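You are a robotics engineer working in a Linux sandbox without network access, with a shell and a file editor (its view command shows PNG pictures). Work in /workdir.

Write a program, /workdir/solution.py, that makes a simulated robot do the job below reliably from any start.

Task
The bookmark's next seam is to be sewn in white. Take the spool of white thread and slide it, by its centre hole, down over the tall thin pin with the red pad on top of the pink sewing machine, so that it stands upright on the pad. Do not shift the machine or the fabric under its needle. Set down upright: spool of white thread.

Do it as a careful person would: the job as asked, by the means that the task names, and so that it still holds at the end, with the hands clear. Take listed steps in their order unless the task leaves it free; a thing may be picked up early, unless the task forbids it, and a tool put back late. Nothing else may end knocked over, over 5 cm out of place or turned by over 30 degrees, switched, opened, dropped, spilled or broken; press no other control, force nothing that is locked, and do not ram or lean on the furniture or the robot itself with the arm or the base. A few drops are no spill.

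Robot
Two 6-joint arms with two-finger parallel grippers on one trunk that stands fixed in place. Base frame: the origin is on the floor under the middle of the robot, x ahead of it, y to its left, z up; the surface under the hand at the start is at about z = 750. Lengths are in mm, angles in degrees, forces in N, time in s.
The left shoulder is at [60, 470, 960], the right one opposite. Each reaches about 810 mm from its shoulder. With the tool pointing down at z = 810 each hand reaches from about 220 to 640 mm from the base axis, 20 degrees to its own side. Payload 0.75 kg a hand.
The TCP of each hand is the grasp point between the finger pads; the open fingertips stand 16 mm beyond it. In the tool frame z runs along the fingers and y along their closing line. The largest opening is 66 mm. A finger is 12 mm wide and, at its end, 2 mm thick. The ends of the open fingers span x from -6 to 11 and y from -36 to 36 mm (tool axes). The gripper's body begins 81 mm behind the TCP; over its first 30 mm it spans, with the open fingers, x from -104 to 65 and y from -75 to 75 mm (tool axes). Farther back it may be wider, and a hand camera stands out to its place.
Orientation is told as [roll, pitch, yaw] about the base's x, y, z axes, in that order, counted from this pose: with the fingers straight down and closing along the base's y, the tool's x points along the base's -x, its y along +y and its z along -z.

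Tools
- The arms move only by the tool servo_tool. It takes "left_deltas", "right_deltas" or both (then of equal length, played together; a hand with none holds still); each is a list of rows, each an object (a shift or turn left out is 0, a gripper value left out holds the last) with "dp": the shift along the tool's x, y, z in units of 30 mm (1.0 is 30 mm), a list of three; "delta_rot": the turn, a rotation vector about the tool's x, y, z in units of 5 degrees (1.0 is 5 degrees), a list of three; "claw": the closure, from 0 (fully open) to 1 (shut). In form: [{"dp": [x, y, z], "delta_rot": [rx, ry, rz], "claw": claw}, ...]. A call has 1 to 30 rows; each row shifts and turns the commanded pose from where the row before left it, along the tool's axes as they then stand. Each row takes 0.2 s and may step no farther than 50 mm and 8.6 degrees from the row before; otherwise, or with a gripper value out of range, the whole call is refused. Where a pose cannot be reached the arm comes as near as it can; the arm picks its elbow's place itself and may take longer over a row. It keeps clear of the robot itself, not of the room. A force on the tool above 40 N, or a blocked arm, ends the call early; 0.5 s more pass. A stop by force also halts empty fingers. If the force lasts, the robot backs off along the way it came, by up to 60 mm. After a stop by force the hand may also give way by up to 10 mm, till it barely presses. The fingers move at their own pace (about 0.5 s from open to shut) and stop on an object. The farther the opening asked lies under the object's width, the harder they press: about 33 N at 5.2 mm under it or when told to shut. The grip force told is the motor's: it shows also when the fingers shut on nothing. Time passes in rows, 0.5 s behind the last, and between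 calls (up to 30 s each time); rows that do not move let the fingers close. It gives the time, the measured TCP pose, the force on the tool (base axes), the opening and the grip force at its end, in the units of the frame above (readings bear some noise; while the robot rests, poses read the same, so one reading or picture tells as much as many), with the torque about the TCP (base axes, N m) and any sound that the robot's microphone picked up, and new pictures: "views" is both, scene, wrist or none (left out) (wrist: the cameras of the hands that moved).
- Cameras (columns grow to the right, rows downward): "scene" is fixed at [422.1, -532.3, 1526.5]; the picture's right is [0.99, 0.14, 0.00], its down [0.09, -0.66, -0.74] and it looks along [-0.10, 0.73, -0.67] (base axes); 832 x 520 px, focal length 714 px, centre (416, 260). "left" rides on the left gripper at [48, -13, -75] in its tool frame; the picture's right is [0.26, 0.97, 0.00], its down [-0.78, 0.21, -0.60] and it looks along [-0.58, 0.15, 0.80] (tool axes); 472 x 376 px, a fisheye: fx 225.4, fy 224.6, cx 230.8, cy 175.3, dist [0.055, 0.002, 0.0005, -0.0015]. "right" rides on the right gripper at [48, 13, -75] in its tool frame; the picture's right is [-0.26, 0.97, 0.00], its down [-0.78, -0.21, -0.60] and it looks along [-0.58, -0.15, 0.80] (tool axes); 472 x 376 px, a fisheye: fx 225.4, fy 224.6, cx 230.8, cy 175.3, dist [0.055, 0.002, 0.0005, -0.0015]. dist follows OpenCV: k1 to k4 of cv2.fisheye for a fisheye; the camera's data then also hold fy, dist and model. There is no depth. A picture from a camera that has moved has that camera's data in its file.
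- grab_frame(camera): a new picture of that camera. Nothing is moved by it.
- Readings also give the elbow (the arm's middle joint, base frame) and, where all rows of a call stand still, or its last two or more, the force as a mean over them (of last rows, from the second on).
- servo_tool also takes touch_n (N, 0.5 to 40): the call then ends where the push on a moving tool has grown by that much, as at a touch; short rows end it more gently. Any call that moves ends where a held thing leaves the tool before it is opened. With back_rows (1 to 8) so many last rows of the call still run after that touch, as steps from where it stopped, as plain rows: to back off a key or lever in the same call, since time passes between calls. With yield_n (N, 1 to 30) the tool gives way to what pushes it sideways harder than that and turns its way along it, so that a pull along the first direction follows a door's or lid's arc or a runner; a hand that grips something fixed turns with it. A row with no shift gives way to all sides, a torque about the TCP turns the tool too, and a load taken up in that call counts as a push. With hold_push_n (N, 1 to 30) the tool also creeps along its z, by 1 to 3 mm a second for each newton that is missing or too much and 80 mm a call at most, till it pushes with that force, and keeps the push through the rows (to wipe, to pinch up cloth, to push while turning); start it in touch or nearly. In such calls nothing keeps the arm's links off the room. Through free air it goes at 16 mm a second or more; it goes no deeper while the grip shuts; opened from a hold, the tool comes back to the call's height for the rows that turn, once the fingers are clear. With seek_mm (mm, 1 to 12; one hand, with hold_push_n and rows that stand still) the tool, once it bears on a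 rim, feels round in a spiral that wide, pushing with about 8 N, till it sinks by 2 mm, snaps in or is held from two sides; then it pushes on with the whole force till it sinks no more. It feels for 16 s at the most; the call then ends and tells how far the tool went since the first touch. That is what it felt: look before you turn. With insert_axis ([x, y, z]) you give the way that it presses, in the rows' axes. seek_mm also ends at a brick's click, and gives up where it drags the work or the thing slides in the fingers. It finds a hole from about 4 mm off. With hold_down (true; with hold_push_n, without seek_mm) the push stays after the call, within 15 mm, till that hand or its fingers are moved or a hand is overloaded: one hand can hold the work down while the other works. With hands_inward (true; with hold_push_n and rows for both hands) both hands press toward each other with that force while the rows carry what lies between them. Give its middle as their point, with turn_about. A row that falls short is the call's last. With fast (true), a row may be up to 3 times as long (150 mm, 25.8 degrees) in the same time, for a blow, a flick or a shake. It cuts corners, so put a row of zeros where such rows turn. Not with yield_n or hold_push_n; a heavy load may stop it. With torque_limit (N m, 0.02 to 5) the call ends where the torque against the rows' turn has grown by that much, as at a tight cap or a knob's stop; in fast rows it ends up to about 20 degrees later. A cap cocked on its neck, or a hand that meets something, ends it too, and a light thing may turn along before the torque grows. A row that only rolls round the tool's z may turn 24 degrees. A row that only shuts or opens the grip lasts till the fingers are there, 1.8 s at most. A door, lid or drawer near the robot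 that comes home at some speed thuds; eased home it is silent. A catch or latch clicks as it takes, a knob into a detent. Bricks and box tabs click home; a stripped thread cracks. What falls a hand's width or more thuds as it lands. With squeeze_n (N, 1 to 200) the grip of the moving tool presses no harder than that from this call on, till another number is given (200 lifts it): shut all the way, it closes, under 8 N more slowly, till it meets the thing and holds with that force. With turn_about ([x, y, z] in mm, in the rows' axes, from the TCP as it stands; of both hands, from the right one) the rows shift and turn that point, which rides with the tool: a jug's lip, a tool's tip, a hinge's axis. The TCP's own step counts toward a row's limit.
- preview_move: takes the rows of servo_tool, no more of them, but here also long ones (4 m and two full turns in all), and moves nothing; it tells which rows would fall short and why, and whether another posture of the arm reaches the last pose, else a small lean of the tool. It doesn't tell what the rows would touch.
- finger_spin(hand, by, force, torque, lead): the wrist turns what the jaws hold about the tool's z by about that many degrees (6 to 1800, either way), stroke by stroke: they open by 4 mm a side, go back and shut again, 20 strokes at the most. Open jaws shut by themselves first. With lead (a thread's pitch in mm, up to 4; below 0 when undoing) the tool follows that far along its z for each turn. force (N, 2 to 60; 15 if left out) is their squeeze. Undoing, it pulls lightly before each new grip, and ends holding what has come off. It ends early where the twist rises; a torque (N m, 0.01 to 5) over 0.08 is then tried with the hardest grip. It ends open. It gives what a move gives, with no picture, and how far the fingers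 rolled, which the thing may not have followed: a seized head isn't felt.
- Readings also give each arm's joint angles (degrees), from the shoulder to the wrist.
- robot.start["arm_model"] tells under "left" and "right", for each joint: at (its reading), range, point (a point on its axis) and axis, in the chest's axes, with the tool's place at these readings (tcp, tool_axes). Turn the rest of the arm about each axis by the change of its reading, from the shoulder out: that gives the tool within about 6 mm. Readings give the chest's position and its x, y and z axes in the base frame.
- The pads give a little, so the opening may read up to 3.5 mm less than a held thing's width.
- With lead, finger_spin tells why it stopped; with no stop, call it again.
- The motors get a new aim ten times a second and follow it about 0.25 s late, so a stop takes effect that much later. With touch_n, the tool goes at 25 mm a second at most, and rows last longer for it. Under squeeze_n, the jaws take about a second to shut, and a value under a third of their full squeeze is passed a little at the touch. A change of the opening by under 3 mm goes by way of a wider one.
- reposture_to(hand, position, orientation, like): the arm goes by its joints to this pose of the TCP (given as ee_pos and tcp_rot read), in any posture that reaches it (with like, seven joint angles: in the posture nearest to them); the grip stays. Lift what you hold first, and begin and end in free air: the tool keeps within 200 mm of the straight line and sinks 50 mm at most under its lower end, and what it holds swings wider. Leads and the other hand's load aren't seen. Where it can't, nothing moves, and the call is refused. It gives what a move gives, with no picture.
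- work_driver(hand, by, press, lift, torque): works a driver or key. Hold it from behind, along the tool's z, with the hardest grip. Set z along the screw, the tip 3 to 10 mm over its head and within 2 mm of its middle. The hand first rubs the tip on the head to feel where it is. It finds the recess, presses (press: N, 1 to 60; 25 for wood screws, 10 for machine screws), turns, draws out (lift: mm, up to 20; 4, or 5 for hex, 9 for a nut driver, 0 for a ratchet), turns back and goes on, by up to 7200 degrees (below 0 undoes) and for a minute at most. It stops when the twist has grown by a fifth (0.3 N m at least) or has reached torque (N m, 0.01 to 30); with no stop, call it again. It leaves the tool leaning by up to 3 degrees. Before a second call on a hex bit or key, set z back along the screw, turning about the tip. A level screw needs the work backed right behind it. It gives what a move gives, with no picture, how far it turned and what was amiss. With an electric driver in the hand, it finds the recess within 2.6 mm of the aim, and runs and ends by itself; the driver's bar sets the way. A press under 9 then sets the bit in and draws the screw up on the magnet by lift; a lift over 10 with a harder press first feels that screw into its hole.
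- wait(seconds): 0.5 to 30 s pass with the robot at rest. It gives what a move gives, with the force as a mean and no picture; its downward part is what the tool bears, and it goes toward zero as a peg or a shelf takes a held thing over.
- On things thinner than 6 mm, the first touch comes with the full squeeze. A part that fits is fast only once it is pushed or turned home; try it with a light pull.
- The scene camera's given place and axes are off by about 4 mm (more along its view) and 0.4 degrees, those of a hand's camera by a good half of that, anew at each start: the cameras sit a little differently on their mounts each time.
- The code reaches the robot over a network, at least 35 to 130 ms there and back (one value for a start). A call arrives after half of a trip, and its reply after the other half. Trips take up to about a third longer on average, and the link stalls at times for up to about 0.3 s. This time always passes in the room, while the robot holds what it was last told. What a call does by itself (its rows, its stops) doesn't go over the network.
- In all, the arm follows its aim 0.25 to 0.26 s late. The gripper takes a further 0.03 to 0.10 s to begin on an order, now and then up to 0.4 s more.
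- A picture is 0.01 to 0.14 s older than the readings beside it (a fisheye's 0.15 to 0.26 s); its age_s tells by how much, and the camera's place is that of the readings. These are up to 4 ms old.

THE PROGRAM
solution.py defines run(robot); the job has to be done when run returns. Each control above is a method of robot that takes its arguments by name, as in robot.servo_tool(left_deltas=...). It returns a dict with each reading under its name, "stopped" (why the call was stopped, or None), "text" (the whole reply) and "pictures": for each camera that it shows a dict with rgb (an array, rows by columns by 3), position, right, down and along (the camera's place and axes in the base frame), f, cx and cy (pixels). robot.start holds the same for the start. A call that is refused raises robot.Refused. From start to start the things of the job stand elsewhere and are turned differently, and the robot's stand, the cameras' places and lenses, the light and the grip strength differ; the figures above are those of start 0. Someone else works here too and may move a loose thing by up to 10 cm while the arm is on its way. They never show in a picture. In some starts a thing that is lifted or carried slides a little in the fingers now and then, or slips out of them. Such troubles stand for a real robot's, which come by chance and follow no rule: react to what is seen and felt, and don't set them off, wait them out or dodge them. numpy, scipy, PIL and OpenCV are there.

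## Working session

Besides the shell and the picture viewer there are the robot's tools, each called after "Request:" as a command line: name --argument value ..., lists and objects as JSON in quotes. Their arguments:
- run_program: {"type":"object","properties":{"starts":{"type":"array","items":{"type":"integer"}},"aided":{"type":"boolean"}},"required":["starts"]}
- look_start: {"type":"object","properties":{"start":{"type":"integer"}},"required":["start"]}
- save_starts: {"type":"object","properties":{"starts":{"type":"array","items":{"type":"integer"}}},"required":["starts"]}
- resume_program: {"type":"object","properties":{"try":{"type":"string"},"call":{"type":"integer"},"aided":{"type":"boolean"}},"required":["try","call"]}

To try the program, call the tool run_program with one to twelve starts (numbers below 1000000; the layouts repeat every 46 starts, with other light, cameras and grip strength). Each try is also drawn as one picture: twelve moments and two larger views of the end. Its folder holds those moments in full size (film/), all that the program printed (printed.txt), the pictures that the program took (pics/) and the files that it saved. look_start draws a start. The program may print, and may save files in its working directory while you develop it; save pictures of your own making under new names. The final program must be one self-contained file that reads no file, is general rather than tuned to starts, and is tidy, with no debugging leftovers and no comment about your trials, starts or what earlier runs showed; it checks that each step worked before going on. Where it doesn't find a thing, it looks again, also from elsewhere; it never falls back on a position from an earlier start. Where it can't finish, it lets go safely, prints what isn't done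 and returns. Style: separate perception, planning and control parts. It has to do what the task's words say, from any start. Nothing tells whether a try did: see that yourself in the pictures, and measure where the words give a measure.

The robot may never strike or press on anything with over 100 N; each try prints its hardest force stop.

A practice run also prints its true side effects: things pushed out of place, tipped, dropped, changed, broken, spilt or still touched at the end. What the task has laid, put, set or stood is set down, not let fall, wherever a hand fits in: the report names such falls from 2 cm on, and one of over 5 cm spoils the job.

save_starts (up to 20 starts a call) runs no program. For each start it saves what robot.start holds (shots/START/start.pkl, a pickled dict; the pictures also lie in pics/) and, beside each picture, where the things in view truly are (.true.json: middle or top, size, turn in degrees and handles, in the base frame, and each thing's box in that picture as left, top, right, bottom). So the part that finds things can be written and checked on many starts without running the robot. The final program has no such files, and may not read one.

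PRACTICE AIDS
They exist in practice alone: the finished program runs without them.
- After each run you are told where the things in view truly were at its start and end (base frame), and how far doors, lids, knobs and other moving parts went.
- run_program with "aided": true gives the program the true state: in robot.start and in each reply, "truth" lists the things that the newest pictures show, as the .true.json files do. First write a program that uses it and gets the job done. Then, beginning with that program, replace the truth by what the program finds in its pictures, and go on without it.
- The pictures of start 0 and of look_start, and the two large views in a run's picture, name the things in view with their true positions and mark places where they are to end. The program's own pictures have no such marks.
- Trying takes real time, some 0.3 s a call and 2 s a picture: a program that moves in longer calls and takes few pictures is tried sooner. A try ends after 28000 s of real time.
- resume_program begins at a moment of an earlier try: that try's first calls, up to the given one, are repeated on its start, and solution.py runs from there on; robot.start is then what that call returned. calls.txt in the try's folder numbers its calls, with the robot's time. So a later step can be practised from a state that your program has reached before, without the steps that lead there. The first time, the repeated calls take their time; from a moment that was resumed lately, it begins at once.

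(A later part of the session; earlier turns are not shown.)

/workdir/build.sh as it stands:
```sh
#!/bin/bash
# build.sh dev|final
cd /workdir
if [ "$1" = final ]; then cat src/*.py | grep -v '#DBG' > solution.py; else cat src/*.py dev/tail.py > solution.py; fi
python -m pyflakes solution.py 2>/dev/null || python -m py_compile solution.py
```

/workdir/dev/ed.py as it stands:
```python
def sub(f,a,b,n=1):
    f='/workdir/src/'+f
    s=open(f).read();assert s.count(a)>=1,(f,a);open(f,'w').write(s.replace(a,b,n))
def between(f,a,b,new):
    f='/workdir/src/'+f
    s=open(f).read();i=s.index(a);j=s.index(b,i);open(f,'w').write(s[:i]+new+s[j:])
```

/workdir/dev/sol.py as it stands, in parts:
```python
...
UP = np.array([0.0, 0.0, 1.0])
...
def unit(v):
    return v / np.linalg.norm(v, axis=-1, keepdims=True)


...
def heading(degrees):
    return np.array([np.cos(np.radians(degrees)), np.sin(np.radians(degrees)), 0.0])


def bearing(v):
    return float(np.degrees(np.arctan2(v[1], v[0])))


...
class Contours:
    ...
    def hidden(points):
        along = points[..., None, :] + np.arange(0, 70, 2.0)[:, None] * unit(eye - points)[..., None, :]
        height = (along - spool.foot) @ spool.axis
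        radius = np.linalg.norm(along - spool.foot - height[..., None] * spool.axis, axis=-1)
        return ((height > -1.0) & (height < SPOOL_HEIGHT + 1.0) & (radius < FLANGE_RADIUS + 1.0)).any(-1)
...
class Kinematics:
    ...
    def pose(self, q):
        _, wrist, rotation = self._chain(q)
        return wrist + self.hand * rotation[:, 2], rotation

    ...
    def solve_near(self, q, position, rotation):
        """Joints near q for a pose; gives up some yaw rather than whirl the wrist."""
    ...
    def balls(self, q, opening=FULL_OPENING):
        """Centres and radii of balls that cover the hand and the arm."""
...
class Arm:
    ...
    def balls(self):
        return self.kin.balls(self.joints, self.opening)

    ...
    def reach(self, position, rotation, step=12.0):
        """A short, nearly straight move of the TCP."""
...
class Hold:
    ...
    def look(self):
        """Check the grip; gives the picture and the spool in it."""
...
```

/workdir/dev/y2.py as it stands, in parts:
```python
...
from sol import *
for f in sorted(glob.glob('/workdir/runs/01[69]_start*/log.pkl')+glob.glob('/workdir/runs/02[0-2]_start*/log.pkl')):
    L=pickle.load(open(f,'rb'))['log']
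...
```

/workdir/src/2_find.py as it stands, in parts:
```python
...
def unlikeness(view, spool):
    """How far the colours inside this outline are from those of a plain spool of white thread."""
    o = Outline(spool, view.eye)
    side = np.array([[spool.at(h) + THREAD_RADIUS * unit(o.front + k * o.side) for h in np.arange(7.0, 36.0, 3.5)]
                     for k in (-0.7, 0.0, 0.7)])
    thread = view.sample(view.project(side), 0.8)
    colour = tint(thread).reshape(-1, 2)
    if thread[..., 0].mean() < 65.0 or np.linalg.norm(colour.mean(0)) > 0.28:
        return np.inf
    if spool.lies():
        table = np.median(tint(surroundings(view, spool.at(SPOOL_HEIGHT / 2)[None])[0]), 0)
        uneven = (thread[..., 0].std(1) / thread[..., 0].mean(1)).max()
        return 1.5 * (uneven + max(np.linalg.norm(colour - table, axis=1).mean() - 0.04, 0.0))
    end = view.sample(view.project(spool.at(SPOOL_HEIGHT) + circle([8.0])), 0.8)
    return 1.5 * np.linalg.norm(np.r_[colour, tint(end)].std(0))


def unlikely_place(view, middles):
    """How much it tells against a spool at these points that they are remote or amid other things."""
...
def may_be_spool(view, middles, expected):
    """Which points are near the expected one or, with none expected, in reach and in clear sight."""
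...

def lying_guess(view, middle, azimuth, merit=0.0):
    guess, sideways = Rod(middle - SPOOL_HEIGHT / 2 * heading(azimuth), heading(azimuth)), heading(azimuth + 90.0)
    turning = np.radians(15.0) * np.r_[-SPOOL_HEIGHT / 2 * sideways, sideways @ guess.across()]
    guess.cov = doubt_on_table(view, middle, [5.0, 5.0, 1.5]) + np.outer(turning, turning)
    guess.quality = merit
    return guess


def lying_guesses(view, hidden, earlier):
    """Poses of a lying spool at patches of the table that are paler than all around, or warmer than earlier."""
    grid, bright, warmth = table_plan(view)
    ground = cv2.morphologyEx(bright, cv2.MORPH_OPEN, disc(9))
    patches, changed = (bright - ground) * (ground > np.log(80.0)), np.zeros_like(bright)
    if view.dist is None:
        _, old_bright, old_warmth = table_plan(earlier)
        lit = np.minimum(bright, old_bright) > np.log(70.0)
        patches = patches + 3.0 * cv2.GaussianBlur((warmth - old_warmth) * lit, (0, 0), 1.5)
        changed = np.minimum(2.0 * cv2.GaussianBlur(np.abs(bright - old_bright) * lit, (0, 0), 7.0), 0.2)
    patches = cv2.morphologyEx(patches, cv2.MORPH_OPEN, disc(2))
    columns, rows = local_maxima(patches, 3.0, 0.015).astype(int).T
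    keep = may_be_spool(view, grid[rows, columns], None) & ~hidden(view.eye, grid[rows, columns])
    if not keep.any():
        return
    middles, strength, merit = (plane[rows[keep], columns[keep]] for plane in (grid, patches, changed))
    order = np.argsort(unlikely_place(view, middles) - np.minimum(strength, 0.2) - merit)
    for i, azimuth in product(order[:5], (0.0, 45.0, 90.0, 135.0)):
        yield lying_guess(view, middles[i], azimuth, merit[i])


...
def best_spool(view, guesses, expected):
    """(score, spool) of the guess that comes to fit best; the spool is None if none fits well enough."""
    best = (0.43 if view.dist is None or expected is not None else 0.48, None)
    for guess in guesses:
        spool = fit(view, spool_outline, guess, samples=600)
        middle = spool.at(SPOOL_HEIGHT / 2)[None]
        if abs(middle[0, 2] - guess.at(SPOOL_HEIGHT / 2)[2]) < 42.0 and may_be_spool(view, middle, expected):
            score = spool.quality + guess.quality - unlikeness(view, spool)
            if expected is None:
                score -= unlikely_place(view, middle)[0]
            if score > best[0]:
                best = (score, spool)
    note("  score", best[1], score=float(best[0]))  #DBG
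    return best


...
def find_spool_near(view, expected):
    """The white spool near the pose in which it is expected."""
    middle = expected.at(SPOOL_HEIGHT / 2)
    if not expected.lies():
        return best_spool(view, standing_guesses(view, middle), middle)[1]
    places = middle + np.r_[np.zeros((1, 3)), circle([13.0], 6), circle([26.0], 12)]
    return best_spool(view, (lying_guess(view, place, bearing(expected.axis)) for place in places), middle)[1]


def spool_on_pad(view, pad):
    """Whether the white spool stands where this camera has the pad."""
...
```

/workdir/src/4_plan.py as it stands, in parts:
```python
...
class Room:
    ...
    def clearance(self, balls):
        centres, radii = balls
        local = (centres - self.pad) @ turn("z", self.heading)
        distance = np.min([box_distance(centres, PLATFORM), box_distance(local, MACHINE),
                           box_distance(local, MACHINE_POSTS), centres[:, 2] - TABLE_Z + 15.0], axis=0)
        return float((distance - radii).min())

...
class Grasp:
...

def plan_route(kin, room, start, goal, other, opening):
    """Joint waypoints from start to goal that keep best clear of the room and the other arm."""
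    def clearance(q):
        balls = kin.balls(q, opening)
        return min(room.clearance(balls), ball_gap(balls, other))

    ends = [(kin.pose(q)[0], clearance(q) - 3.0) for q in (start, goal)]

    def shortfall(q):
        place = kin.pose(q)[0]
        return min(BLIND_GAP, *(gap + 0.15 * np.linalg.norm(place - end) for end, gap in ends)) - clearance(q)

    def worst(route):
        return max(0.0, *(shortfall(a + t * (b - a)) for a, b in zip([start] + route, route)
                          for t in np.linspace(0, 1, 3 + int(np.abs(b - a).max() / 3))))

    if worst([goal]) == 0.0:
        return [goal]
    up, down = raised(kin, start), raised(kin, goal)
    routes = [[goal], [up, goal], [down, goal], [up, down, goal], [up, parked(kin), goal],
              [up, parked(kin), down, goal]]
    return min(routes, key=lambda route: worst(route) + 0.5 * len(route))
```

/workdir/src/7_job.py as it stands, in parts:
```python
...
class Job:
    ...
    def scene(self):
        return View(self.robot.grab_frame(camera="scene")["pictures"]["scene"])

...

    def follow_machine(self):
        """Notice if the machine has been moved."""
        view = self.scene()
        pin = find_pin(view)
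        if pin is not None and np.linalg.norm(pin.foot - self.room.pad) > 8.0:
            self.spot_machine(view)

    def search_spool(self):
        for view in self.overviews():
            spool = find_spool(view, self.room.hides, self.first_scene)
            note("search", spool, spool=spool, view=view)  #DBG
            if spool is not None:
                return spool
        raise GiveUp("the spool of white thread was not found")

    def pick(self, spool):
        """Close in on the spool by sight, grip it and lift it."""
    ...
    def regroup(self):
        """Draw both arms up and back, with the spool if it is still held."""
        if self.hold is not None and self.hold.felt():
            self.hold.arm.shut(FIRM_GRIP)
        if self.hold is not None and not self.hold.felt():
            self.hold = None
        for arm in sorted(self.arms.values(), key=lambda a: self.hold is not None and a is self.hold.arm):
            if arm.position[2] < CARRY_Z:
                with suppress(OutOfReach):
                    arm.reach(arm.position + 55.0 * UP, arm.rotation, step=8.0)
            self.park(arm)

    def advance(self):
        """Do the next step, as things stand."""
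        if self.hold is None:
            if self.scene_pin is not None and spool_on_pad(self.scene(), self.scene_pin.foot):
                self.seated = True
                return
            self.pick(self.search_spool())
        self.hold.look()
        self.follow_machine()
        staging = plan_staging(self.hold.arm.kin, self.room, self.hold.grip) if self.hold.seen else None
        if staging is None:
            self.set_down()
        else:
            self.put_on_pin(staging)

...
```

View /workdir/view/y6.png

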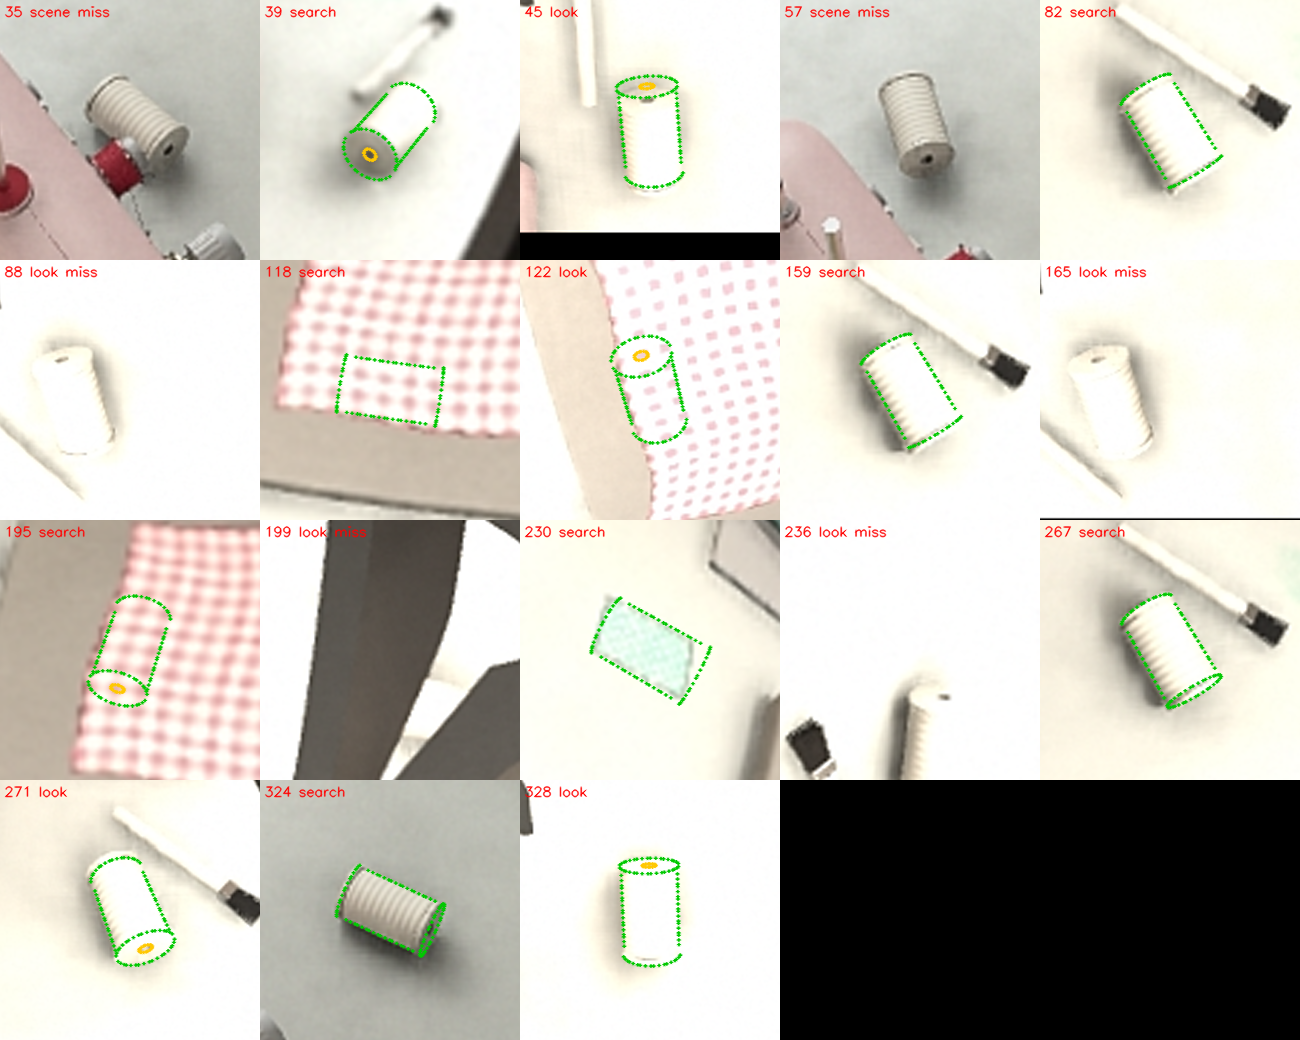

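```bash
cd /workdir/dev && python - <<'E'
from ed import *
sub('2_find.py','''    keep = may_be_spool(view, grid[rows, columns], None) & ~hidden(view.eye, grid[rows, columns])
    if not keep.any():
        return
    middles, strength, merit = (plane[rows[keep], columns[keep]] for plane in (grid, patches, changed))
    order = np.argsort(unlikely_place(view, middles) - np.minimum(strength, 0.2) - merit)
''','''    middles, strength, merit = (plane[rows, columns] for plane in (grid, patches, changed))
    keep = np.nonzero(may_be_spool(view, middles, None) & (~hidden(view.eye, middles) | (merit > 0.1)))[0]
    if not len(keep):
        return
    order = keep[np.argsort(unlikely_place(view, middles[keep]) - (np.minimum(strength, 0.2) + merit)[keep])]
''')
sub('2_find.py','''        return 1.5 * (uneven + max(np.linalg.norm(colour - table, axis=1).mean() - 0.04, 0.0))
''','''        foreign = max(np.linalg.norm(colour - table, axis=1).mean() - 0.04, 0.0)
        return 1.5 * (uneven + foreign + np.linalg.norm(colour.std(0)))
''')
sub('2_find.py','expected is not None else 0.48','expected is not None else 0.49')
sub('4_plan.py','''def plan_route(''','''def way_out(kin, room, q, opening):
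    """A short straight step of the hand: up, or aslant where it is low and tight against something."""
    position, rotation = kin.pose(q)
    if room is None or position[2] > room.pad[2]:
        return 55.0 * UP

    def freedom(step):
        return sum(min(room.clearance(kin.balls(kin.solve_near(q, position + part * step, rotation), opening)), 5.0)
                   for part in (0.2, 0.5, 1.0)) + 0.05 * step[2]

    front = heading(room.heading + 90.0)
    return max((55.0 * unit(UP + slant * front) for slant in (0.0, 0.5, -0.5, 3.0, -3.0)), key=freedom)


def plan_route(''')
sub('7_job.py','''                    arm.reach(arm.position + 55.0 * UP, arm.rotation, step=8.0)
''','''                    step = way_out(arm.kin, self.room, arm.joints, arm.opening)
                    arm.reach(arm.position + step, arm.rotation, step=8.0)
''')
sub('7_job.py','''    def follow_machine(self):
        """Notice if the machine has been moved."""
        view = self.scene()
''','''    def follow_machine(self, view):
        """Notice if the machine has been moved."""
''')
sub('7_job.py','''            if self.scene_pin is not None and spool_on_pad(self.scene(), self.scene_pin.foot):
                self.seated = True
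                return
            self.pick(self.search_spool())
        self.hold.look()
        self.follow_machine()
''','''            view = self.scene()
            if self.scene_pin is not None and spool_on_pad(view, self.scene_pin.foot):
                self.seated = True
                return
            self.follow_machine(view)
            self.pick(self.search_spool())
        self.hold.look()
        self.follow_machine(self.scene())
''')
E
cd .. && sed -i 's/01\[69\]_start/019_start/; s/02\[0-2\]_start/02[01]_start/' dev/y2.py && python dev/y2.py | sed -e 's/np.True_/L/; s/np.False_/S/' | awk '{$1=$1};1'
```

```text
019_start37 35 search [279. -37. 763.] True -> ('1', L, 0.7) old True 3.1s 5 (0, 1)
019_start37 39 look [279. -37. 763.] True -> ('4', L, 0.64) old True 2.7s 0
019_start37 98 search [385. 43. 771.] False -> ('2', S, 0.75) old True 0.6s 5 (0, 9)
019_start37 102 look [385. 43. 771.] False -> ('40', S, 0.87) old True 0.2s 0
019_start38 73 search [ 198. -195. 763.] True -> ('6', L, 0.47) old False 3.8s 5 (1, 6)
019_start39 34 search [283. -98. 763.] True -> ('9', L, 0.73) old True 3.6s 5 (0, 8)
019_start39 38 look [283. -98. 763.] True -> ('24', L, 0.63) old True 2.7s 0
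019_start40 34 search [376. 11. 763.] True -> ('6', L, 0.75) old True 3.5s 5 (0, 4)
019_start40 40 look [376. 11. 763.] True -> ('12', L, 0.7) old True 2.5s 0
019_start40 54 search [356. -81. 763.] True -> ('4', L, 0.67) old True 3.4s 5 (0, 1)
019_start40 58 look [356. -81. 763.] True -> ('22', L, 0.56) old True 2.6s 0
019_start40 117 search [344. 49. 771.] False -> ('5', S, 0.79) old True 0.7s 5 (0, 8)
019_start40 121 look [344. 49. 771.] False -> ('28', S, 0.8) old True 0.1s 0
019_start41 48 search [216. -11. 763.] True -> ('9', L, 0.67) old True 3.2s 5 (0, 10)
019_start65 45 search [345. 9. 763.] True -> ('5', L, 0.44) old False 3.5s 5 (0, 15)
019_start65 78 look [345. 9. 763.] True -> ('8', L, 0.44) old True 2.6s 0
020_start38 49 search [ 232. -169. 763.] True -> ('3', L, 0.84) old True 3.4s 5 (0, 4)
020_start38 53 look [ 232. -169. 763.] True -> ('15', L, 0.61) old True 2.8s 0
020_start38 75 search [ 234. -154. 763.] True -> ('4', L, 0.83) old True 3.2s 5 (0, 4)
020_start38 79 look [ 234. -154. 763.] True -> ('17', L, 0.55) old True 2.7s 0
020_start41 32 search [198. -60. 763.] True -> ('7', L, 0.6) old True 3.2s 5 (0, 9)
020_start461 37 search [213. -22. 763.] True -> ('2', L, 0.74) old True 3.3s 5 (0, 5)
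020_start462 51 search [ 389. -119. 771.] True -> ('7', S, 0.79) old True 0.7s 5 (0, 14)
020_start462 57 look [ 389. -119. 771.] True -> ('16', S, 0.79) old True 0.1s 0
020_start463 53 search [352. -65. 763.] True -> ('14', L, 0.74) old True 3.7s 5 (0, 16)
020_start463 57 look [352. -65. 763.] True -> ('13', L, 0.63) old True 2.6s 0
020_start464 34 search [309. 58. 763.] True -> ('6', L, 0.7) old True 3.8s 5 (0, 6)
020_start464 38 look [309. 58. 763.] True -> ('9', L, 0.58) old True 2.8s 0
021_start41 32 search [254. -79. 763.] True -> ('8', L, 0.84) old True 3.5s 5 (0, 9)
021_start41 38 look [254. -79. 763.] True -> ('21', L, 0.51) old True 2.7s 0
021_start461 39 search [204. 34. 771.] False -> ('2', S, 0.62) old True 3.5s 5 (1, 19)
021_start461 43 look [204. 34. 771.] False -> ('15', S, 0.89) old True 0.2s 0
021_start461 100 search [351. 127. 771.] False -> ('1', S, 0.68) old True 0.7s 5 (0, 21)
021_start461 104 look [351. 127. 771.] False -> ('24', S, 0.85) old True 0.3s 0
021_start465 35 search [ 406. -108. 763.] True -> None old False 3.2s 5 (1, 4)
021_start465 45 look [ 406. -108. 763.] True -> None old True 2.8s 0
021_start465 57 search [ 399. -175. 763.] True -> ('9', L, 0.57) old False 3.4s 5 (0, 9)
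021_start465 88 look [ 399. -175. 763.] True -> None old False 2.6s 0
021_start465 122 look [ 399. -175. 763.] True -> None old True 2.7s 0
021_start465 165 look [ 399. -175. 763.] True -> None old False 2.7s 0
021_start465 199 look [ 399. -175. 763.] True -> None old False 2.8s 0
021_start465 236 look [ 399. -175. 763.] True -> None old False 2.6s 0
021_start465 271 look [ 399. -175. 763.] True -> ('7', L, 0.52) old True 2.6s 0
021_start465 324 search [329. -49. 763.] True -> ('7', L, 0.89) old True 3.1s 5 (0, 5)
021_start465 328 look [329. -49. 763.] True -> ('15', L, 0.49) old True 2.5s 0
021_start466 60 search [359. 28. 763.] True -> None old True 3.4s 5 (3, 57)
021_start466 68 look [359. 28. 763.] True -> ('20', L, 0.64) old True 2.7s 0
021_start466 91 search [331. 20. 763.] True -> ('18', L, 0.75) old True 3.5s 5 (3, 22)
021_start466 97 look [331. 20. 763.] True -> ('7', L, 0.56) old True 2.8s 0
021_start466 114 look [331. 20. 763.] True -> ('7', L, 0.59) old True 3.0s 0
021_start466 128 search [256. -31. 763.] True -> ('13', L, 0.79) old True 3.5s 5 (1, 12)
021_start466 132 look [256. -31. 763.] True -> ('16', L, 0.63) old True 2.8s 0
021_start467 49 search [416. -80. 763.] True -> None old False 3.3s 5 (0, 10)
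021_start467 61 look [416. -80. 763.] True -> ('20', L, 0.64) old True 2.6s 0
021_start468 54 search [ 257. -133. 763.] True -> ('7', L, 0.69) old True 3.3s 5 (0, 4)
021_start468 58 look [ 257. -133. 763.] True -> ('17', L, 0.68) old True 2.4s 0
```

```bash
cd /workdir/dev && python - <<'E'
from ed import *
sub('2_find.py','''    return best_spool(view, (lying_guess(view, place, bearing(expected.axis)) for place in places), middle)[1]
''','''    return best_spool(view, (lying_guess(view, place, bearing(expected.axis), 0.08) for place in places), middle)[1]
''')
sub('2_find.py','def lying_guess(view, middle, azimuth, merit=0.0):','def lying_guess(view, middle, azimuth, merit):')
E
cd .. && ./build.sh dev && echo ok
```

```text
ok
```

Request:
run_program --starts '[471,495,496,502,470,486,494,497,498,499,500,501]' --aided true

```text
start 471: the program ran to its end; ended at 176 s after 153 calls; force stops 0; side effects: none; picture: runs/022_start471/film.png
truly, at the start (base frame, mm): spool of white thread middle [225.0, -91.0, 771.0], turned 111.0 degrees; spool pin top [522.0, 60.0, 969.0], turned -90.0 degrees; thread tension knob middle [466.0, 100.0, 924.0], turned to 135.0 degrees (shut 0.0, open 270.0); spindle cap middle [467.0, 51.0, 925.0], turned -90.0 degrees; top thread bobbin middle [475.0, 51.0, 924.0], turned -90.0 degrees; sewing light button middle [485.0, 8.0, 930.0], slid to -0.0 (shut 0.0, open 2.0); bobbin winder spindle middle [522.0, 18.0, 974.0], turned to -0.0 degrees (shut 0.0, open 360.0); handwheel middle [516.0, -43.0, 908.0], turned to -0.0 degrees (shut 0.0, open 360.0); start and stop button middle [471.0, 0.0, 854.0], slid to -0.0 (shut 0.0, open 2.0); sewing machine middle [514.0, 79.0, 879.0], turned -90.0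 degrees; bobbin cover middle [485.0, 130.0, 802.0], slid to 0.0 (shut 0.0, open 34.0); presser foot lever middle [558.0, 127.0, 859.0], turned to -0.0 degrees (shut 0.0, open 75.0); lint brush middle [441.0, -116.0, 754.0], turned -82.0 degrees; presser foot middle [525.0, 129.0, 820.0], slid to 0.5 (shut 0.0, open 7.0); dotted fabric piece middle [511.0, 164.0, 802.0], its own corners [[467.0, 205.0, 795.0], [467.0, 123.0, 804.0], [555.0, 123.0, 804.0], [555.0, 204.0, 790.0]], 96% lying open; floral fabric piece middle [512.0, 165.0, 800.0], its own corners [[468.0, 204.0, 788.0], [468.0, 124.0, 803.0], [556.0, 124.0, 803.0], [556.0, 204.0, 789.0]], 98% lying open
truly, at the end (base frame, mm): spool of white thread middle [522.0, 60.0, 990.0], turned -1.0 degrees; spool pin top [522.0, 60.0, 969.0], turned -90.0 degrees; thread take-up lever middle [488.0, 117.0, 941.0], turned to 0.3 degrees (shut 0.0, open 60.0); thread tension knob middle [466.0, 100.0, 924.0], turned to 135.0 degrees (shut 0.0, open 270.0); spindle cap middle [467.0, 51.0, 925.0], turned -90.0 degrees; top thread bobbin middle [475.0, 51.0, 924.0], turned -90.0 degrees; checked cotton middle [545.0, -425.0, 764.0], its own corners [[462.0, -322.0, 768.0], [459.0, -516.0, 763.0], [616.0, -523.0, 763.0], [619.0, -329.0, 764.0]], 100% lying open; wool pressing mat middle [540.0, -420.0, 756.0], turned -90.0 degrees; dotted fabric piece middle [511.0, 164.0, 802.0], its own corners [[467.0, 205.0, 795.0], [467.0, 123.0, 804.0], [555.0, 123.0, 804.0], [555.0, 204.0, 790.0]], 96% lying open; floral fabric piece middle [512.0, 165.0, 800.0], its own corners [[468.0, 204.0, 788.0], [468.0, 124.0, 803.0], [556.0, 124.0, 803.0], [556.0, 204.0, 789.0]], 98% lying open; presser foot lever middle [558.0,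 127.0, 859.0], turned to -0.0 degrees (shut 0.0, open 75.0); bobbin winder spindle middle [522.0, 18.0, 974.0], turned to 0.0 degrees (shut 0.0, open 360.0); handwheel middle [516.0, -43.0, 908.0], turned to 0.0 degrees (shut 0.0, open 360.0); bobbin cover middle [485.0, 130.0, 802.0], slid to 0.0 (shut 0.0, open 34.0); presser foot middle [525.0, 129.0, 820.0], slid to 0.5 (shut 0.0, open 7.0); sewing light button middle [485.0, 8.0, 930.0], slid to -0.0 (shut 0.0, open 2.0)
truly, parts that move: thread tension knob turns from 0 (shut) to 270 (open) degrees: 135 at the start, 135 to 135 on the way, 135 at the end; sewing light button slides from 0 (shut) to 2 (open) mm: -0 at the start, -0 to -0 on the way, -0 at the end; bobbin winder spindle turns from 0 (shut) to 360 (open) degrees: -0 at the start, -0 to -0 on the way, 0 at the end; handwheel turns from 0 (shut) to 360 (open) degrees: -0 at the start, -0 to -0 on the way, 0 at the end; start and stop button slides from 0 (shut) to 2 (open) mm: -0 at the start, -0 to -0 on the way, -0 at the end; bobbin cover slides from 0 (shut) to 34 (open) mm: 0 at the start, 0 to 0 on the way, 0 at the end; presser foot lever turns from 0 (shut) to 75 (open) degrees: -0 at the start, -0 to -0 on the way, -0 at the end; presser foot slides from 0 (shut) to 7 (open) mm: 0.5 at the start, 0.5 to 0.5 on the way, 0.5 at the end
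Done: the spool of white thread stands on the pad, over the pin.

start 495: the program ran to its end; ended at 171 s after 145 calls; force stops 0; side effects: none; picture: runs/022_start495/film.png
truly, at the start (base frame, mm): spool of white thread middle [203.0, -70.0, 771.0], turned -101.0 degrees; spool pin top [522.0, 10.0, 969.0], turned -90.0 degrees; thread tension knob middle [466.0, 50.0, 924.0], turned to 135.0 degrees (shut 0.0, open 270.0); spindle cap middle [467.0, 1.0, 925.0], turned -90.0 degrees; top thread bobbin middle [475.0, 1.0, 924.0], turned -90.0 degrees; sewing light button middle [485.0, -42.0, 930.0], slid to -0.0 (shut 0.0, open 2.0); bobbin winder spindle middle [522.0, -32.0, 974.0], turned to -0.0 degrees (shut 0.0, open 360.0); handwheel middle [516.0, -93.0, 908.0], turned to -0.0 degrees (shut 0.0, open 360.0); start and stop button middle [471.0, -50.0, 854.0], slid to -0.0 (shut 0.0, open 2.0); bobbin cover middle [485.0, 80.0, 802.0], slid to 0.0 (shut 0.0, open 34.0); sewing machine middle [514.0, 29.0, 879.0], turned -90.0 degrees; presser foot lever middle [558.0, 77.0, 859.0], turned to -0.0 degrees (shut 0.0, open 75.0); presser foot middle [525.0, 79.0, 820.0], slid to 0.5 (shut 0.0, open 7.0); dotted fabric piece middle [511.0, 114.0, 802.0], its own corners [[467.0, 155.0, 795.0], [467.0, 73.0, 804.0], [555.0, 73.0, 804.0], [555.0, 154.0, 790.0]], 96% lying open; floral fabric piece middle [512.0, 115.0, 800.0], its own corners [[468.0, 154.0, 788.0], [468.0, 74.0, 803.0], [556.0, 74.0, 803.0], [556.0, 154.0, 789.0]], 98% lying open; lint brush middle [441.0, -166.0, 754.0], turned -82.0 degrees
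truly, at the end (base frame, mm): spool of white thread middle [523.0, 9.0, 990.0], turned 144.0 degrees; spool pin top [522.0, 10.0, 969.0], turned -90.0 degrees; thread take-up lever middle [488.0, 67.0, 942.0], turned to 0.1 degrees (shut 0.0, open 60.0); handwheel middle [516.0, -93.0, 908.0], turned to 0.0 degrees (shut 0.0, open 360.0); thread tension knob middle [466.0, 50.0, 924.0], turned to 135.0 degrees (shut 0.0, open 270.0); sewing light button middle [485.0, -42.0, 930.0], slid to -0.0 (shut 0.0, open 2.0); speed switch middle [478.0, -51.0, 905.0], slid to 0.0 (shut 0.0, open 10.0); bobbin winder spindle middle [522.0, -32.0, 974.0], turned to 0.0 degrees (shut 0.0, open 360.0); checked cotton middle [545.0, -475.0, 764.0], its own corners [[462.0, -372.0, 768.0], [459.0, -566.0, 763.0], [616.0, -573.0, 763.0], [619.0, -379.0, 764.0]], 100% lying open; wool pressing mat middle [540.0, -470.0, 756.0], turned -90.0 degrees; lint brush middle [441.0, -166.0, 754.0], turned -82.0 degrees; start and stop button middle [471.0, -50.0, 854.0], slid to -0.0 (shut 0.0, open 2.0); spindle cap middle [467.0, 1.0, 925.0], turned -90.0 degrees; top thread bobbin middle [475.0, 1.0, 924.0], turned -90.0 degrees; pin dish middle [580.0, 380.0, 756.0], turned -90.0 degrees
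truly, parts that move: thread tension knob turns from 0 (shut) to 270 (open) degrees: 135 at the start, 135 to 135 on the way, 135 at the end; sewing light button slides from 0 (shut) to 2 (open) mm: -0 at the start, -0 to -0 on the way, -0 at the end; bobbin winder spindle turns from 0 (shut) to 360 (open) degrees: -0 at the start, -0 to -0 on the way, 0 at the end; handwheel turns from 0 (shut) to 360 (open) degrees: -0 at the start, -0 to -0 on the way, 0 at the end; start and stop button slides from 0 (shut) to 2 (open) mm: -0 at the start, -0 to -0 on the way, -0 at the end; bobbin cover slides from 0 (shut) to 34 (open) mm: 0 at the start, 0 to 0 on the way, 0 at the end; presser foot lever turns from 0 (shut) to 75 (open) degrees: -0 at the start, -0 to -0 on the way, -0 at the end; presser foot slides from 0 (shut) to 7 (open) mm: 0.5 at the start, 0.5 to 0.5 on the way, 0.5 at the end
Done: the spool of white thread stands on the pad, over the pin.

start 496: the program ran to its end; ended at 206 s after 159 calls; force stops 0; side effects: none; picture: runs/022_start496/film.png
truly, at the start (base frame, mm): spool of white thread middle [233.0, -106.0, 771.0], turned 42.0 degrees; spool pin top [447.0, -291.0, 969.0], turned -135.0 degrees; sewing light button middle [384.0, -302.0, 930.0], slid to -0.0 (shut 0.0, open 2.0); handwheel middle [370.0, -360.0, 908.0], turned to -0.0 degrees (shut 0.0, open 360.0); spindle cap middle [401.0, -259.0, 925.0], turned -135.0 degrees; top thread bobbin middle [407.0, -265.0, 924.0], turned -135.0 degrees; thread tension knob middle [436.0, -224.0, 924.0], turned to 135.0 degrees (shut 0.0, open 270.0); start and stop button middle [369.0, -298.0, 854.0], slid to -0.0 (shut 0.0, open 2.0); sewing machine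 middle [455.0, -272.0, 879.0], turned -135.0 degrees; presser foot lever middle [520.0, -269.0, 859.0], turned to -0.0 degrees (shut 0.0, open 75.0); needle bar middle [494.0, -241.0, 854.0], slid to 0.1 (shut 0.0, open 15.0); presser foot middle [498.0, -245.0, 820.0], slid to 0.5 (shut 0.0, open 7.0); lint brush middle [265.0, -358.0, 754.0], turned -127.0 degrees; bobbin cover middle [470.0, -215.0, 802.0], slid to 0.0 (shut 0.0, open 34.0); fabric offcut middle [334.0, -550.0, 750.0], its own corners [[332.0, -515.0, 750.0], [305.0, -558.0, 750.0], [337.0, -584.0, 750.0], [363.0, -541.0, 750.0]], 100% lying open; dotted fabric piece middle [513.0, -210.0, 802.0], its own corners [[511.0, -150.0, 795.0], [453.0, -208.0, 804.0], [515.0, -270.0, 804.0], [572.0, -213.0, 790.0]], 96% lying open
truly, at the end (base frame, mm): spool of white thread middle [448.0, -291.0, 990.0], turned 72.0 degrees; spool pin top [447.0, -291.0, 969.0], turned -135.0 degrees; bobbin winder spindle middle [417.0, -321.0, 974.0], turned to -0.0 degrees (shut 0.0, open 360.0); sewing light button middle [384.0, -302.0, 930.0], slid to -0.0 (shut 0.0, open 2.0); handwheel middle [370.0, -360.0, 908.0], turned to -0.0 degrees (shut 0.0, open 360.0); speed switch middle [373.0, -304.0, 905.0], slid to 0.0 (shut 0.0, open 10.0); spindle cap middle [401.0, -259.0, 925.0], turned -135.0 degrees; top thread bobbin middle [407.0, -265.0, 924.0], turned -135.0 degrees; thread tension knob middle [436.0, -224.0, 924.0], turned to 135.0 degrees (shut 0.0, open 270.0); start and stop button middle [369.0, -298.0, 854.0], slid to -0.0 (shut 0.0, open 2.0); sewing machine middle [455.0, -272.0, 879.0], turned -135.0 degrees; presser foot lever middle [520.0, -269.0, 859.0], turned to -0.0 degrees (shut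 0.0, open 75.0); needle bar middle [494.0, -241.0, 854.0], slid to 0.5 (shut 0.0, open 15.0); presser foot middle [498.0, -245.0, 820.0], slid to 0.5 (shut 0.0, open 7.0); lint brush middle [265.0, -358.0, 754.0], turned -127.0 degrees; bobbin cover middle [470.0, -215.0, 802.0], slid to 0.0 (shut 0.0, open 34.0)
truly, parts that move: sewing light button slides from 0 (shut) to 2 (open) mm: -0 at the start, -0 to -0 on the way, -0 at the end; handwheel turns from 0 (shut) to 360 (open) degrees: -0 at the start, -0 to -0 on the way, -0 at the end; thread tension knob turns from 0 (shut) to 270 (open) degrees: 135 at the start, 135 to 135 on the way, 135 at the end; start and stop button slides from 0 (shut) to 2 (open) mm: -0 at the start, -0 to -0 on the way, -0 at the end; presser foot lever turns from 0 (shut) to 75 (open) degrees: -0 at the start, -0 to -0 on the way, -0 at the end; needle bar slides from 0 (shut) to 15 (open) mm: 0.1 at the start, 0.1 to 0.5 on the way, 0.5 at the end; presser foot slides from 0 (shut) to 7 (open) mm: 0.5 at the start, 0.5 to 0.5 on the way, 0.5 at the end; bobbin cover slides from 0 (shut) to 34 (open) mm: 0 at the start, 0 to 0 on the way, 0 at the end
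Done: the spool of white thread stands on the pad, over the pin.

start 502: the program ran to its end; ended at 129 s after 109 calls; force stops 0; side effects: none; picture: runs/022_start502/film.png
truly, at the start (base frame, mm): spool of white thread middle [277.0, -158.0, 771.0], turned 18.0 degrees; spool pin top [482.0, -327.0, 969.0], turned -135.0 degrees; bobbin winder spindle middle [453.0, -356.0, 974.0], turned to -0.0 degrees (shut 0.0, open 360.0); sewing light button middle [419.0, -337.0, 930.0], slid to -0.0 (shut 0.0, open 2.0); handwheel middle [405.0, -395.0, 908.0], turned to -0.0 degrees (shut 0.0, open 360.0); spindle cap middle [437.0, -294.0, 925.0], turned -135.0 degrees; top thread bobbin middle [443.0, -300.0, 924.0], turned -135.0 degrees; thread tension knob middle [471.0, -259.0, 924.0], turned to 135.0 degrees (shut 0.0, open 270.0); start and stop button middle [404.0, -333.0, 854.0], slid to -0.0 (shut 0.0, open 2.0); sewing machine middle [490.0, -308.0, 879.0], turned -135.0 degrees; lint brush middle [301.0, -394.0, 754.0], turned -127.0 degrees; needle bar middle [529.0, -277.0, 854.0], slid to 0.1 (shut 0.0, open 15.0); presser foot lever middle [556.0, -304.0, 859.0], turned to -0.0 degrees (shut 0.0, open 75.0); presser foot middle [533.0, -280.0, 820.0], slid to 0.5 (shut 0.0, open 7.0); bobbin cover middle [505.0, -251.0, 802.0], slid to 0.0 (shut 0.0, open 34.0); fabric offcut middle [370.0, -585.0, 750.0], its own corners [[367.0, -550.0, 750.0], [341.0, -593.0, 750.0], [372.0, -619.0, 750.0], [398.0, -576.0, 750.0]], 100% lying open
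truly, at the end (base frame, mm): spool of white thread middle [483.0, -327.0, 990.0], turned -15.0 degrees; spool pin top [482.0, -327.0, 969.0], turned -135.0 degrees; bobbin winder spindle middle [453.0, -356.0, 974.0], turned to -0.0 degrees (shut 0.0, open 360.0); sewing light button middle [419.0, -337.0, 930.0], slid to -0.0 (shut 0.0, open 2.0); handwheel middle [405.0, -395.0, 908.0], turned to -0.0 degrees (shut 0.0, open 360.0); speed switch middle [408.0, -339.0, 905.0], slid to 0.0 (shut 0.0, open 10.0); spindle cap middle [437.0, -294.0, 925.0], turned -135.0 degrees; top thread bobbin middle [443.0, -300.0, 924.0], turned -135.0 degrees; thread tension knob middle [471.0, -259.0, 924.0], turned to 135.0 degrees (shut 0.0, open 270.0); start and stop button middle [404.0, -333.0, 854.0], slid to -0.0 (shut 0.0, open 2.0); sewing machine middle [490.0, -308.0, 879.0], turned -135.0 degrees; needle bar middle [529.0, -277.0, 854.0], slid to 0.1 (shut 0.0, open 15.0); presser foot lever middle [556.0, -304.0, 859.0], turned to -0.0 degrees (shut 0.0, open 75.0); lint brush middle [301.0, -394.0, 754.0], turned -127.0 degrees; presser foot middle [533.0, -280.0, 820.0], slid to 0.5 (shut 0.0, open 7.0); bobbin cover middle [505.0, -251.0, 802.0], slid to 0.0 (shut 0.0, open 34.0)
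truly, parts that move: bobbin winder spindle turns from 0 (shut) to 360 (open) degrees: -0 at the start, -0 to -0 on the way, -0 at the end; sewing light button slides from 0 (shut) to 2 (open) mm: -0 at the start, -0 to -0 on the way, -0 at the end; handwheel turns from 0 (shut) to 360 (open) degrees: -0 at the start, -0 to -0 on the way, -0 at the end; thread tension knob turns from 0 (shut) to 270 (open) degrees: 135 at the start, 135 to 135 on the way, 135 at the end; start and stop button slides from 0 (shut) to 2 (open) mm: -0 at the start, -0 to -0 on the way, -0 at the end; needle bar slides from 0 (shut) to 15 (open) mm: 0.1 at the start, -0.1 to 0.6 on the way, 0.1 at the end; presser foot lever turns from 0 (shut) to 75 (open) degrees: -0 at the start, -0 to -0 on the way, -0 at the end; presser foot slides from 0 (shut) to 7 (open) mm: 0.5 at the start, 0.5 to 0.5 on the way, 0.5 at the end
Trying again: the spool is no longer where it was
Done: the spool of white thread stands on the pad, over the pin.

start 470: the program ran to its end; ended at 121 s after 101 calls; force stops 0; side effects: none; picture: runs/022_start470/film.png
truly, at the start (base frame, mm): spool of white thread middle [384.0, -145.0, 771.0], turned 116.0 degrees; spool pin top [572.0, 60.0, 969.0], turned -90.0 degrees; spindle cap middle [517.0, 51.0, 925.0], turned -90.0 degrees; thread tension knob middle [516.0, 100.0, 924.0], turned to 135.0 degrees (shut 0.0, open 270.0); top thread bobbin middle [525.0, 51.0, 924.0], turned -90.0 degrees; bobbin winder spindle middle [572.0, 18.0, 974.0], turned to -0.0 degrees (shut 0.0, open 360.0); start and stop button middle [521.0, 0.0, 854.0], slid to -0.0 (shut 0.0, open 2.0); handwheel middle [566.0, -43.0, 908.0], turned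 to -0.0 degrees (shut 0.0, open 360.0); sewing machine middle [564.0, 79.0, 879.0], turned -90.0 degrees; bobbin cover middle [535.0, 130.0, 802.0], slid to 0.0 (shut 0.0, open 34.0); presser foot middle [575.0, 129.0, 820.0], slid to 0.5 (shut 0.0, open 7.0); presser foot lever middle [608.0, 127.0, 859.0], turned to -0.0 degrees (shut 0.0, open 75.0); dotted fabric piece middle [561.0, 164.0, 802.0], its own corners [[517.0, 205.0, 795.0], [517.0, 123.0, 804.0], [605.0, 123.0, 804.0], [605.0, 204.0, 790.0]], 96% lying open; floral fabric piece middle [562.0, 165.0, 800.0], its own corners [[518.0, 204.0, 788.0], [518.0, 124.0, 803.0], [606.0, 124.0, 803.0], [606.0, 204.0, 789.0]], 98% lying open; lint brush middle [491.0, -116.0, 754.0], turned -82.0 degrees
truly, at the end (base frame, mm): spool of white thread middle [573.0, 62.0, 990.0], turned 140.0 degrees; spool pin top [573.0, 61.0, 969.0], turned -89.0 degrees; thread take-up lever middle [539.0, 118.0, 941.0], turned to 0.4 degrees (shut 0.0, open 60.0); thread tension knob middle [517.0, 100.0, 924.0], turned to 135.0 degrees (shut 0.0, open 270.0); spindle cap middle [518.0, 51.0, 925.0], turned -89.0 degrees; top thread bobbin middle [527.0, 51.0, 924.0], turned -89.0 degrees
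truly, parts that move: thread tension knob turns from 0 (shut) to 270 (open) degrees: 135 at the start, 135 to 135 on the way, 135 at the end; bobbin winder spindle turns from 0 (shut) to 360 (open) degrees: -0 at the start, -0 to -0 on the way, 0 at the end; start and stop button slides from 0 (shut) to 2 (open) mm: -0 at the start, -0 to -0 on the way, -0 at the end; handwheel turns from 0 (shut) to 360 (open) degrees: -0 at the start, -0 to -0 on the way, 0 at the end; bobbin cover slides from 0 (shut) to 34 (open) mm: 0 at the start, 0 to 0 on the way, 0 at the end; presser foot slides from 0 (shut) to 7 (open) mm: 0.5 at the start, 0.5 to 0.5 on the way, 0.5 at the end; presser foot lever turns from 0 (shut) to 75 (open) degrees: -0 at the start, -0 to -0 on the way, -0 at the end; sewing light button slides from 0 (shut) to 2 (open) mm: -0 at the start, -0 to -0 on the way, -0 at the end
Done: the spool of white thread stands on the pad, over the pin.

start 486: the program ran to its end; ended at 120 s after 103 calls; force stops 0; side effects: none; picture: runs/022_start486/film.png
truly, at the start (base frame, mm): spool of white thread middle [311.0, 36.0, 771.0], turned 111.0 degrees; spool pin top [522.0, 60.0, 969.0], turned -90.0 degrees; thread tension knob middle [466.0, 100.0, 924.0], turned to 135.0 degrees (shut 0.0, open 270.0); sewing light button middle [485.0, 8.0, 930.0], slid to -0.0 (shut 0.0, open 2.0); spindle cap middle [467.0, 51.0, 925.0], turned -90.0 degrees; top thread bobbin middle [475.0, 51.0, 924.0], turned -90.0 degrees; bobbin winder spindle middle [522.0, 18.0, 974.0], turned to -0.0 degrees (shut 0.0, open 360.0); handwheel middle [516.0, -43.0, 908.0], turned to -0.0 degrees (shut 0.0, open 360.0); start and stop button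 middle [471.0, 0.0, 854.0], slid to -0.0 (shut 0.0, open 2.0); presser foot lever middle [558.0, 127.0, 859.0], turned to -0.0 degrees (shut 0.0, open 75.0); bobbin cover middle [484.0, 130.0, 802.0], slid to 0.0 (shut 0.0, open 34.0); sewing machine middle [514.0, 79.0, 879.0], turned -90.0 degrees; lint brush middle [441.0, -116.0, 754.0], turned -82.0 degrees; presser foot middle [525.0, 129.0, 820.0], slid to 0.5 (shut 0.0, open 7.0); dotted fabric piece middle [511.0, 164.0, 802.0], its own corners [[467.0, 205.0, 795.0], [467.0, 123.0, 804.0], [555.0, 123.0, 804.0], [554.0, 204.0, 790.0]], 96% lying open
truly, at the end (base frame, mm): spool of white thread middle [522.0, 59.0, 990.0], turned 152.0 degrees; spool pin top [522.0, 60.0, 969.0], turned -90.0 degrees; thread take-up lever middle [489.0, 118.0, 942.0], turned to 0.2 degrees (shut 0.0, open 60.0); thread tension knob middle [467.0, 100.0, 924.0], turned to 135.0 degrees (shut 0.0, open 270.0); spindle cap middle [467.0, 51.0, 925.0], turned -90.0 degrees; top thread bobbin middle [476.0, 51.0, 924.0], turned -90.0 degrees; dotted fabric piece middle [512.0, 164.0, 802.0], its own corners [[468.0, 205.0, 794.0], [468.0, 123.0, 804.0], [556.0, 123.0, 804.0], [555.0, 204.0, 790.0]], 96% lying open; checked cotton middle [545.0, -425.0, 764.0], its own corners [[462.0, -322.0, 768.0], [459.0, -516.0, 763.0], [616.0, -523.0, 763.0], [619.0, -329.0, 764.0]], 100% lying open; floral fabric piece middle [513.0, 165.0, 800.0], its own corners [[469.0, 204.0, 788.0], [469.0, 124.0, 803.0], [557.0, 124.0, 803.0], [557.0, 204.0, 788.0]], 98% lying open; presser foot lever middle [559.0, 127.0, 859.0], turned to -0.0 degrees (shut 0.0, open 75.0); wool pressing mat middle [540.0, -420.0, 756.0], turned -90.0 degrees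; bobbin winder spindle middle [522.0, 18.0, 974.0], turned to -0.0 degrees (shut 0.0, open 360.0); bobbin cover middle [485.0, 130.0, 802.0], slid to 0.0 (shut 0.0, open 34.0); handwheel middle [516.0, -43.0, 908.0], turned to -0.0 degrees (shut 0.0, open 360.0); presser foot middle [526.0, 129.0, 820.0], slid to 0.5 (shut 0.0, open 7.0); sewing light button middle [485.0, 8.0, 930.0], slid to -0.0 (shut 0.0, open 2.0)
truly, parts that move: thread tension knob turns from 0 (shut) to 270 (open) degrees: 135 at the start, 135 to 135 on the way, 135 at the end; sewing light button slides from 0 (shut) to 2 (open) mm: -0 at the start, -0 to -0 on the way, -0 at the end; bobbin winder spindle turns from 0 (shut) to 360 (open) degrees: -0 at the start, -0 to -0 on the way, -0 at the end; handwheel turns from 0 (shut) to 360 (open) degrees: -0 at the start, -0 to -0 on the way, -0 at the end; start and stop button slides from 0 (shut) to 2 (open) mm: -0 at the start, -0 to -0 on the way, -0 at the end; presser foot lever turns from 0 (shut) to 75 (open) degrees: -0 at the start, -0 to -0 on the way, -0 at the end; bobbin cover slides from 0 (shut) to 34 (open) mm: 0 at the start, 0 to 0 on the way, 0 at the end; presser foot slides from 0 (shut) to 7 (open) mm: 0.5 at the start, 0.5 to 0.5 on the way, 0.5 at the end
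Done: the spool of white thread stands on the pad, over the pin.

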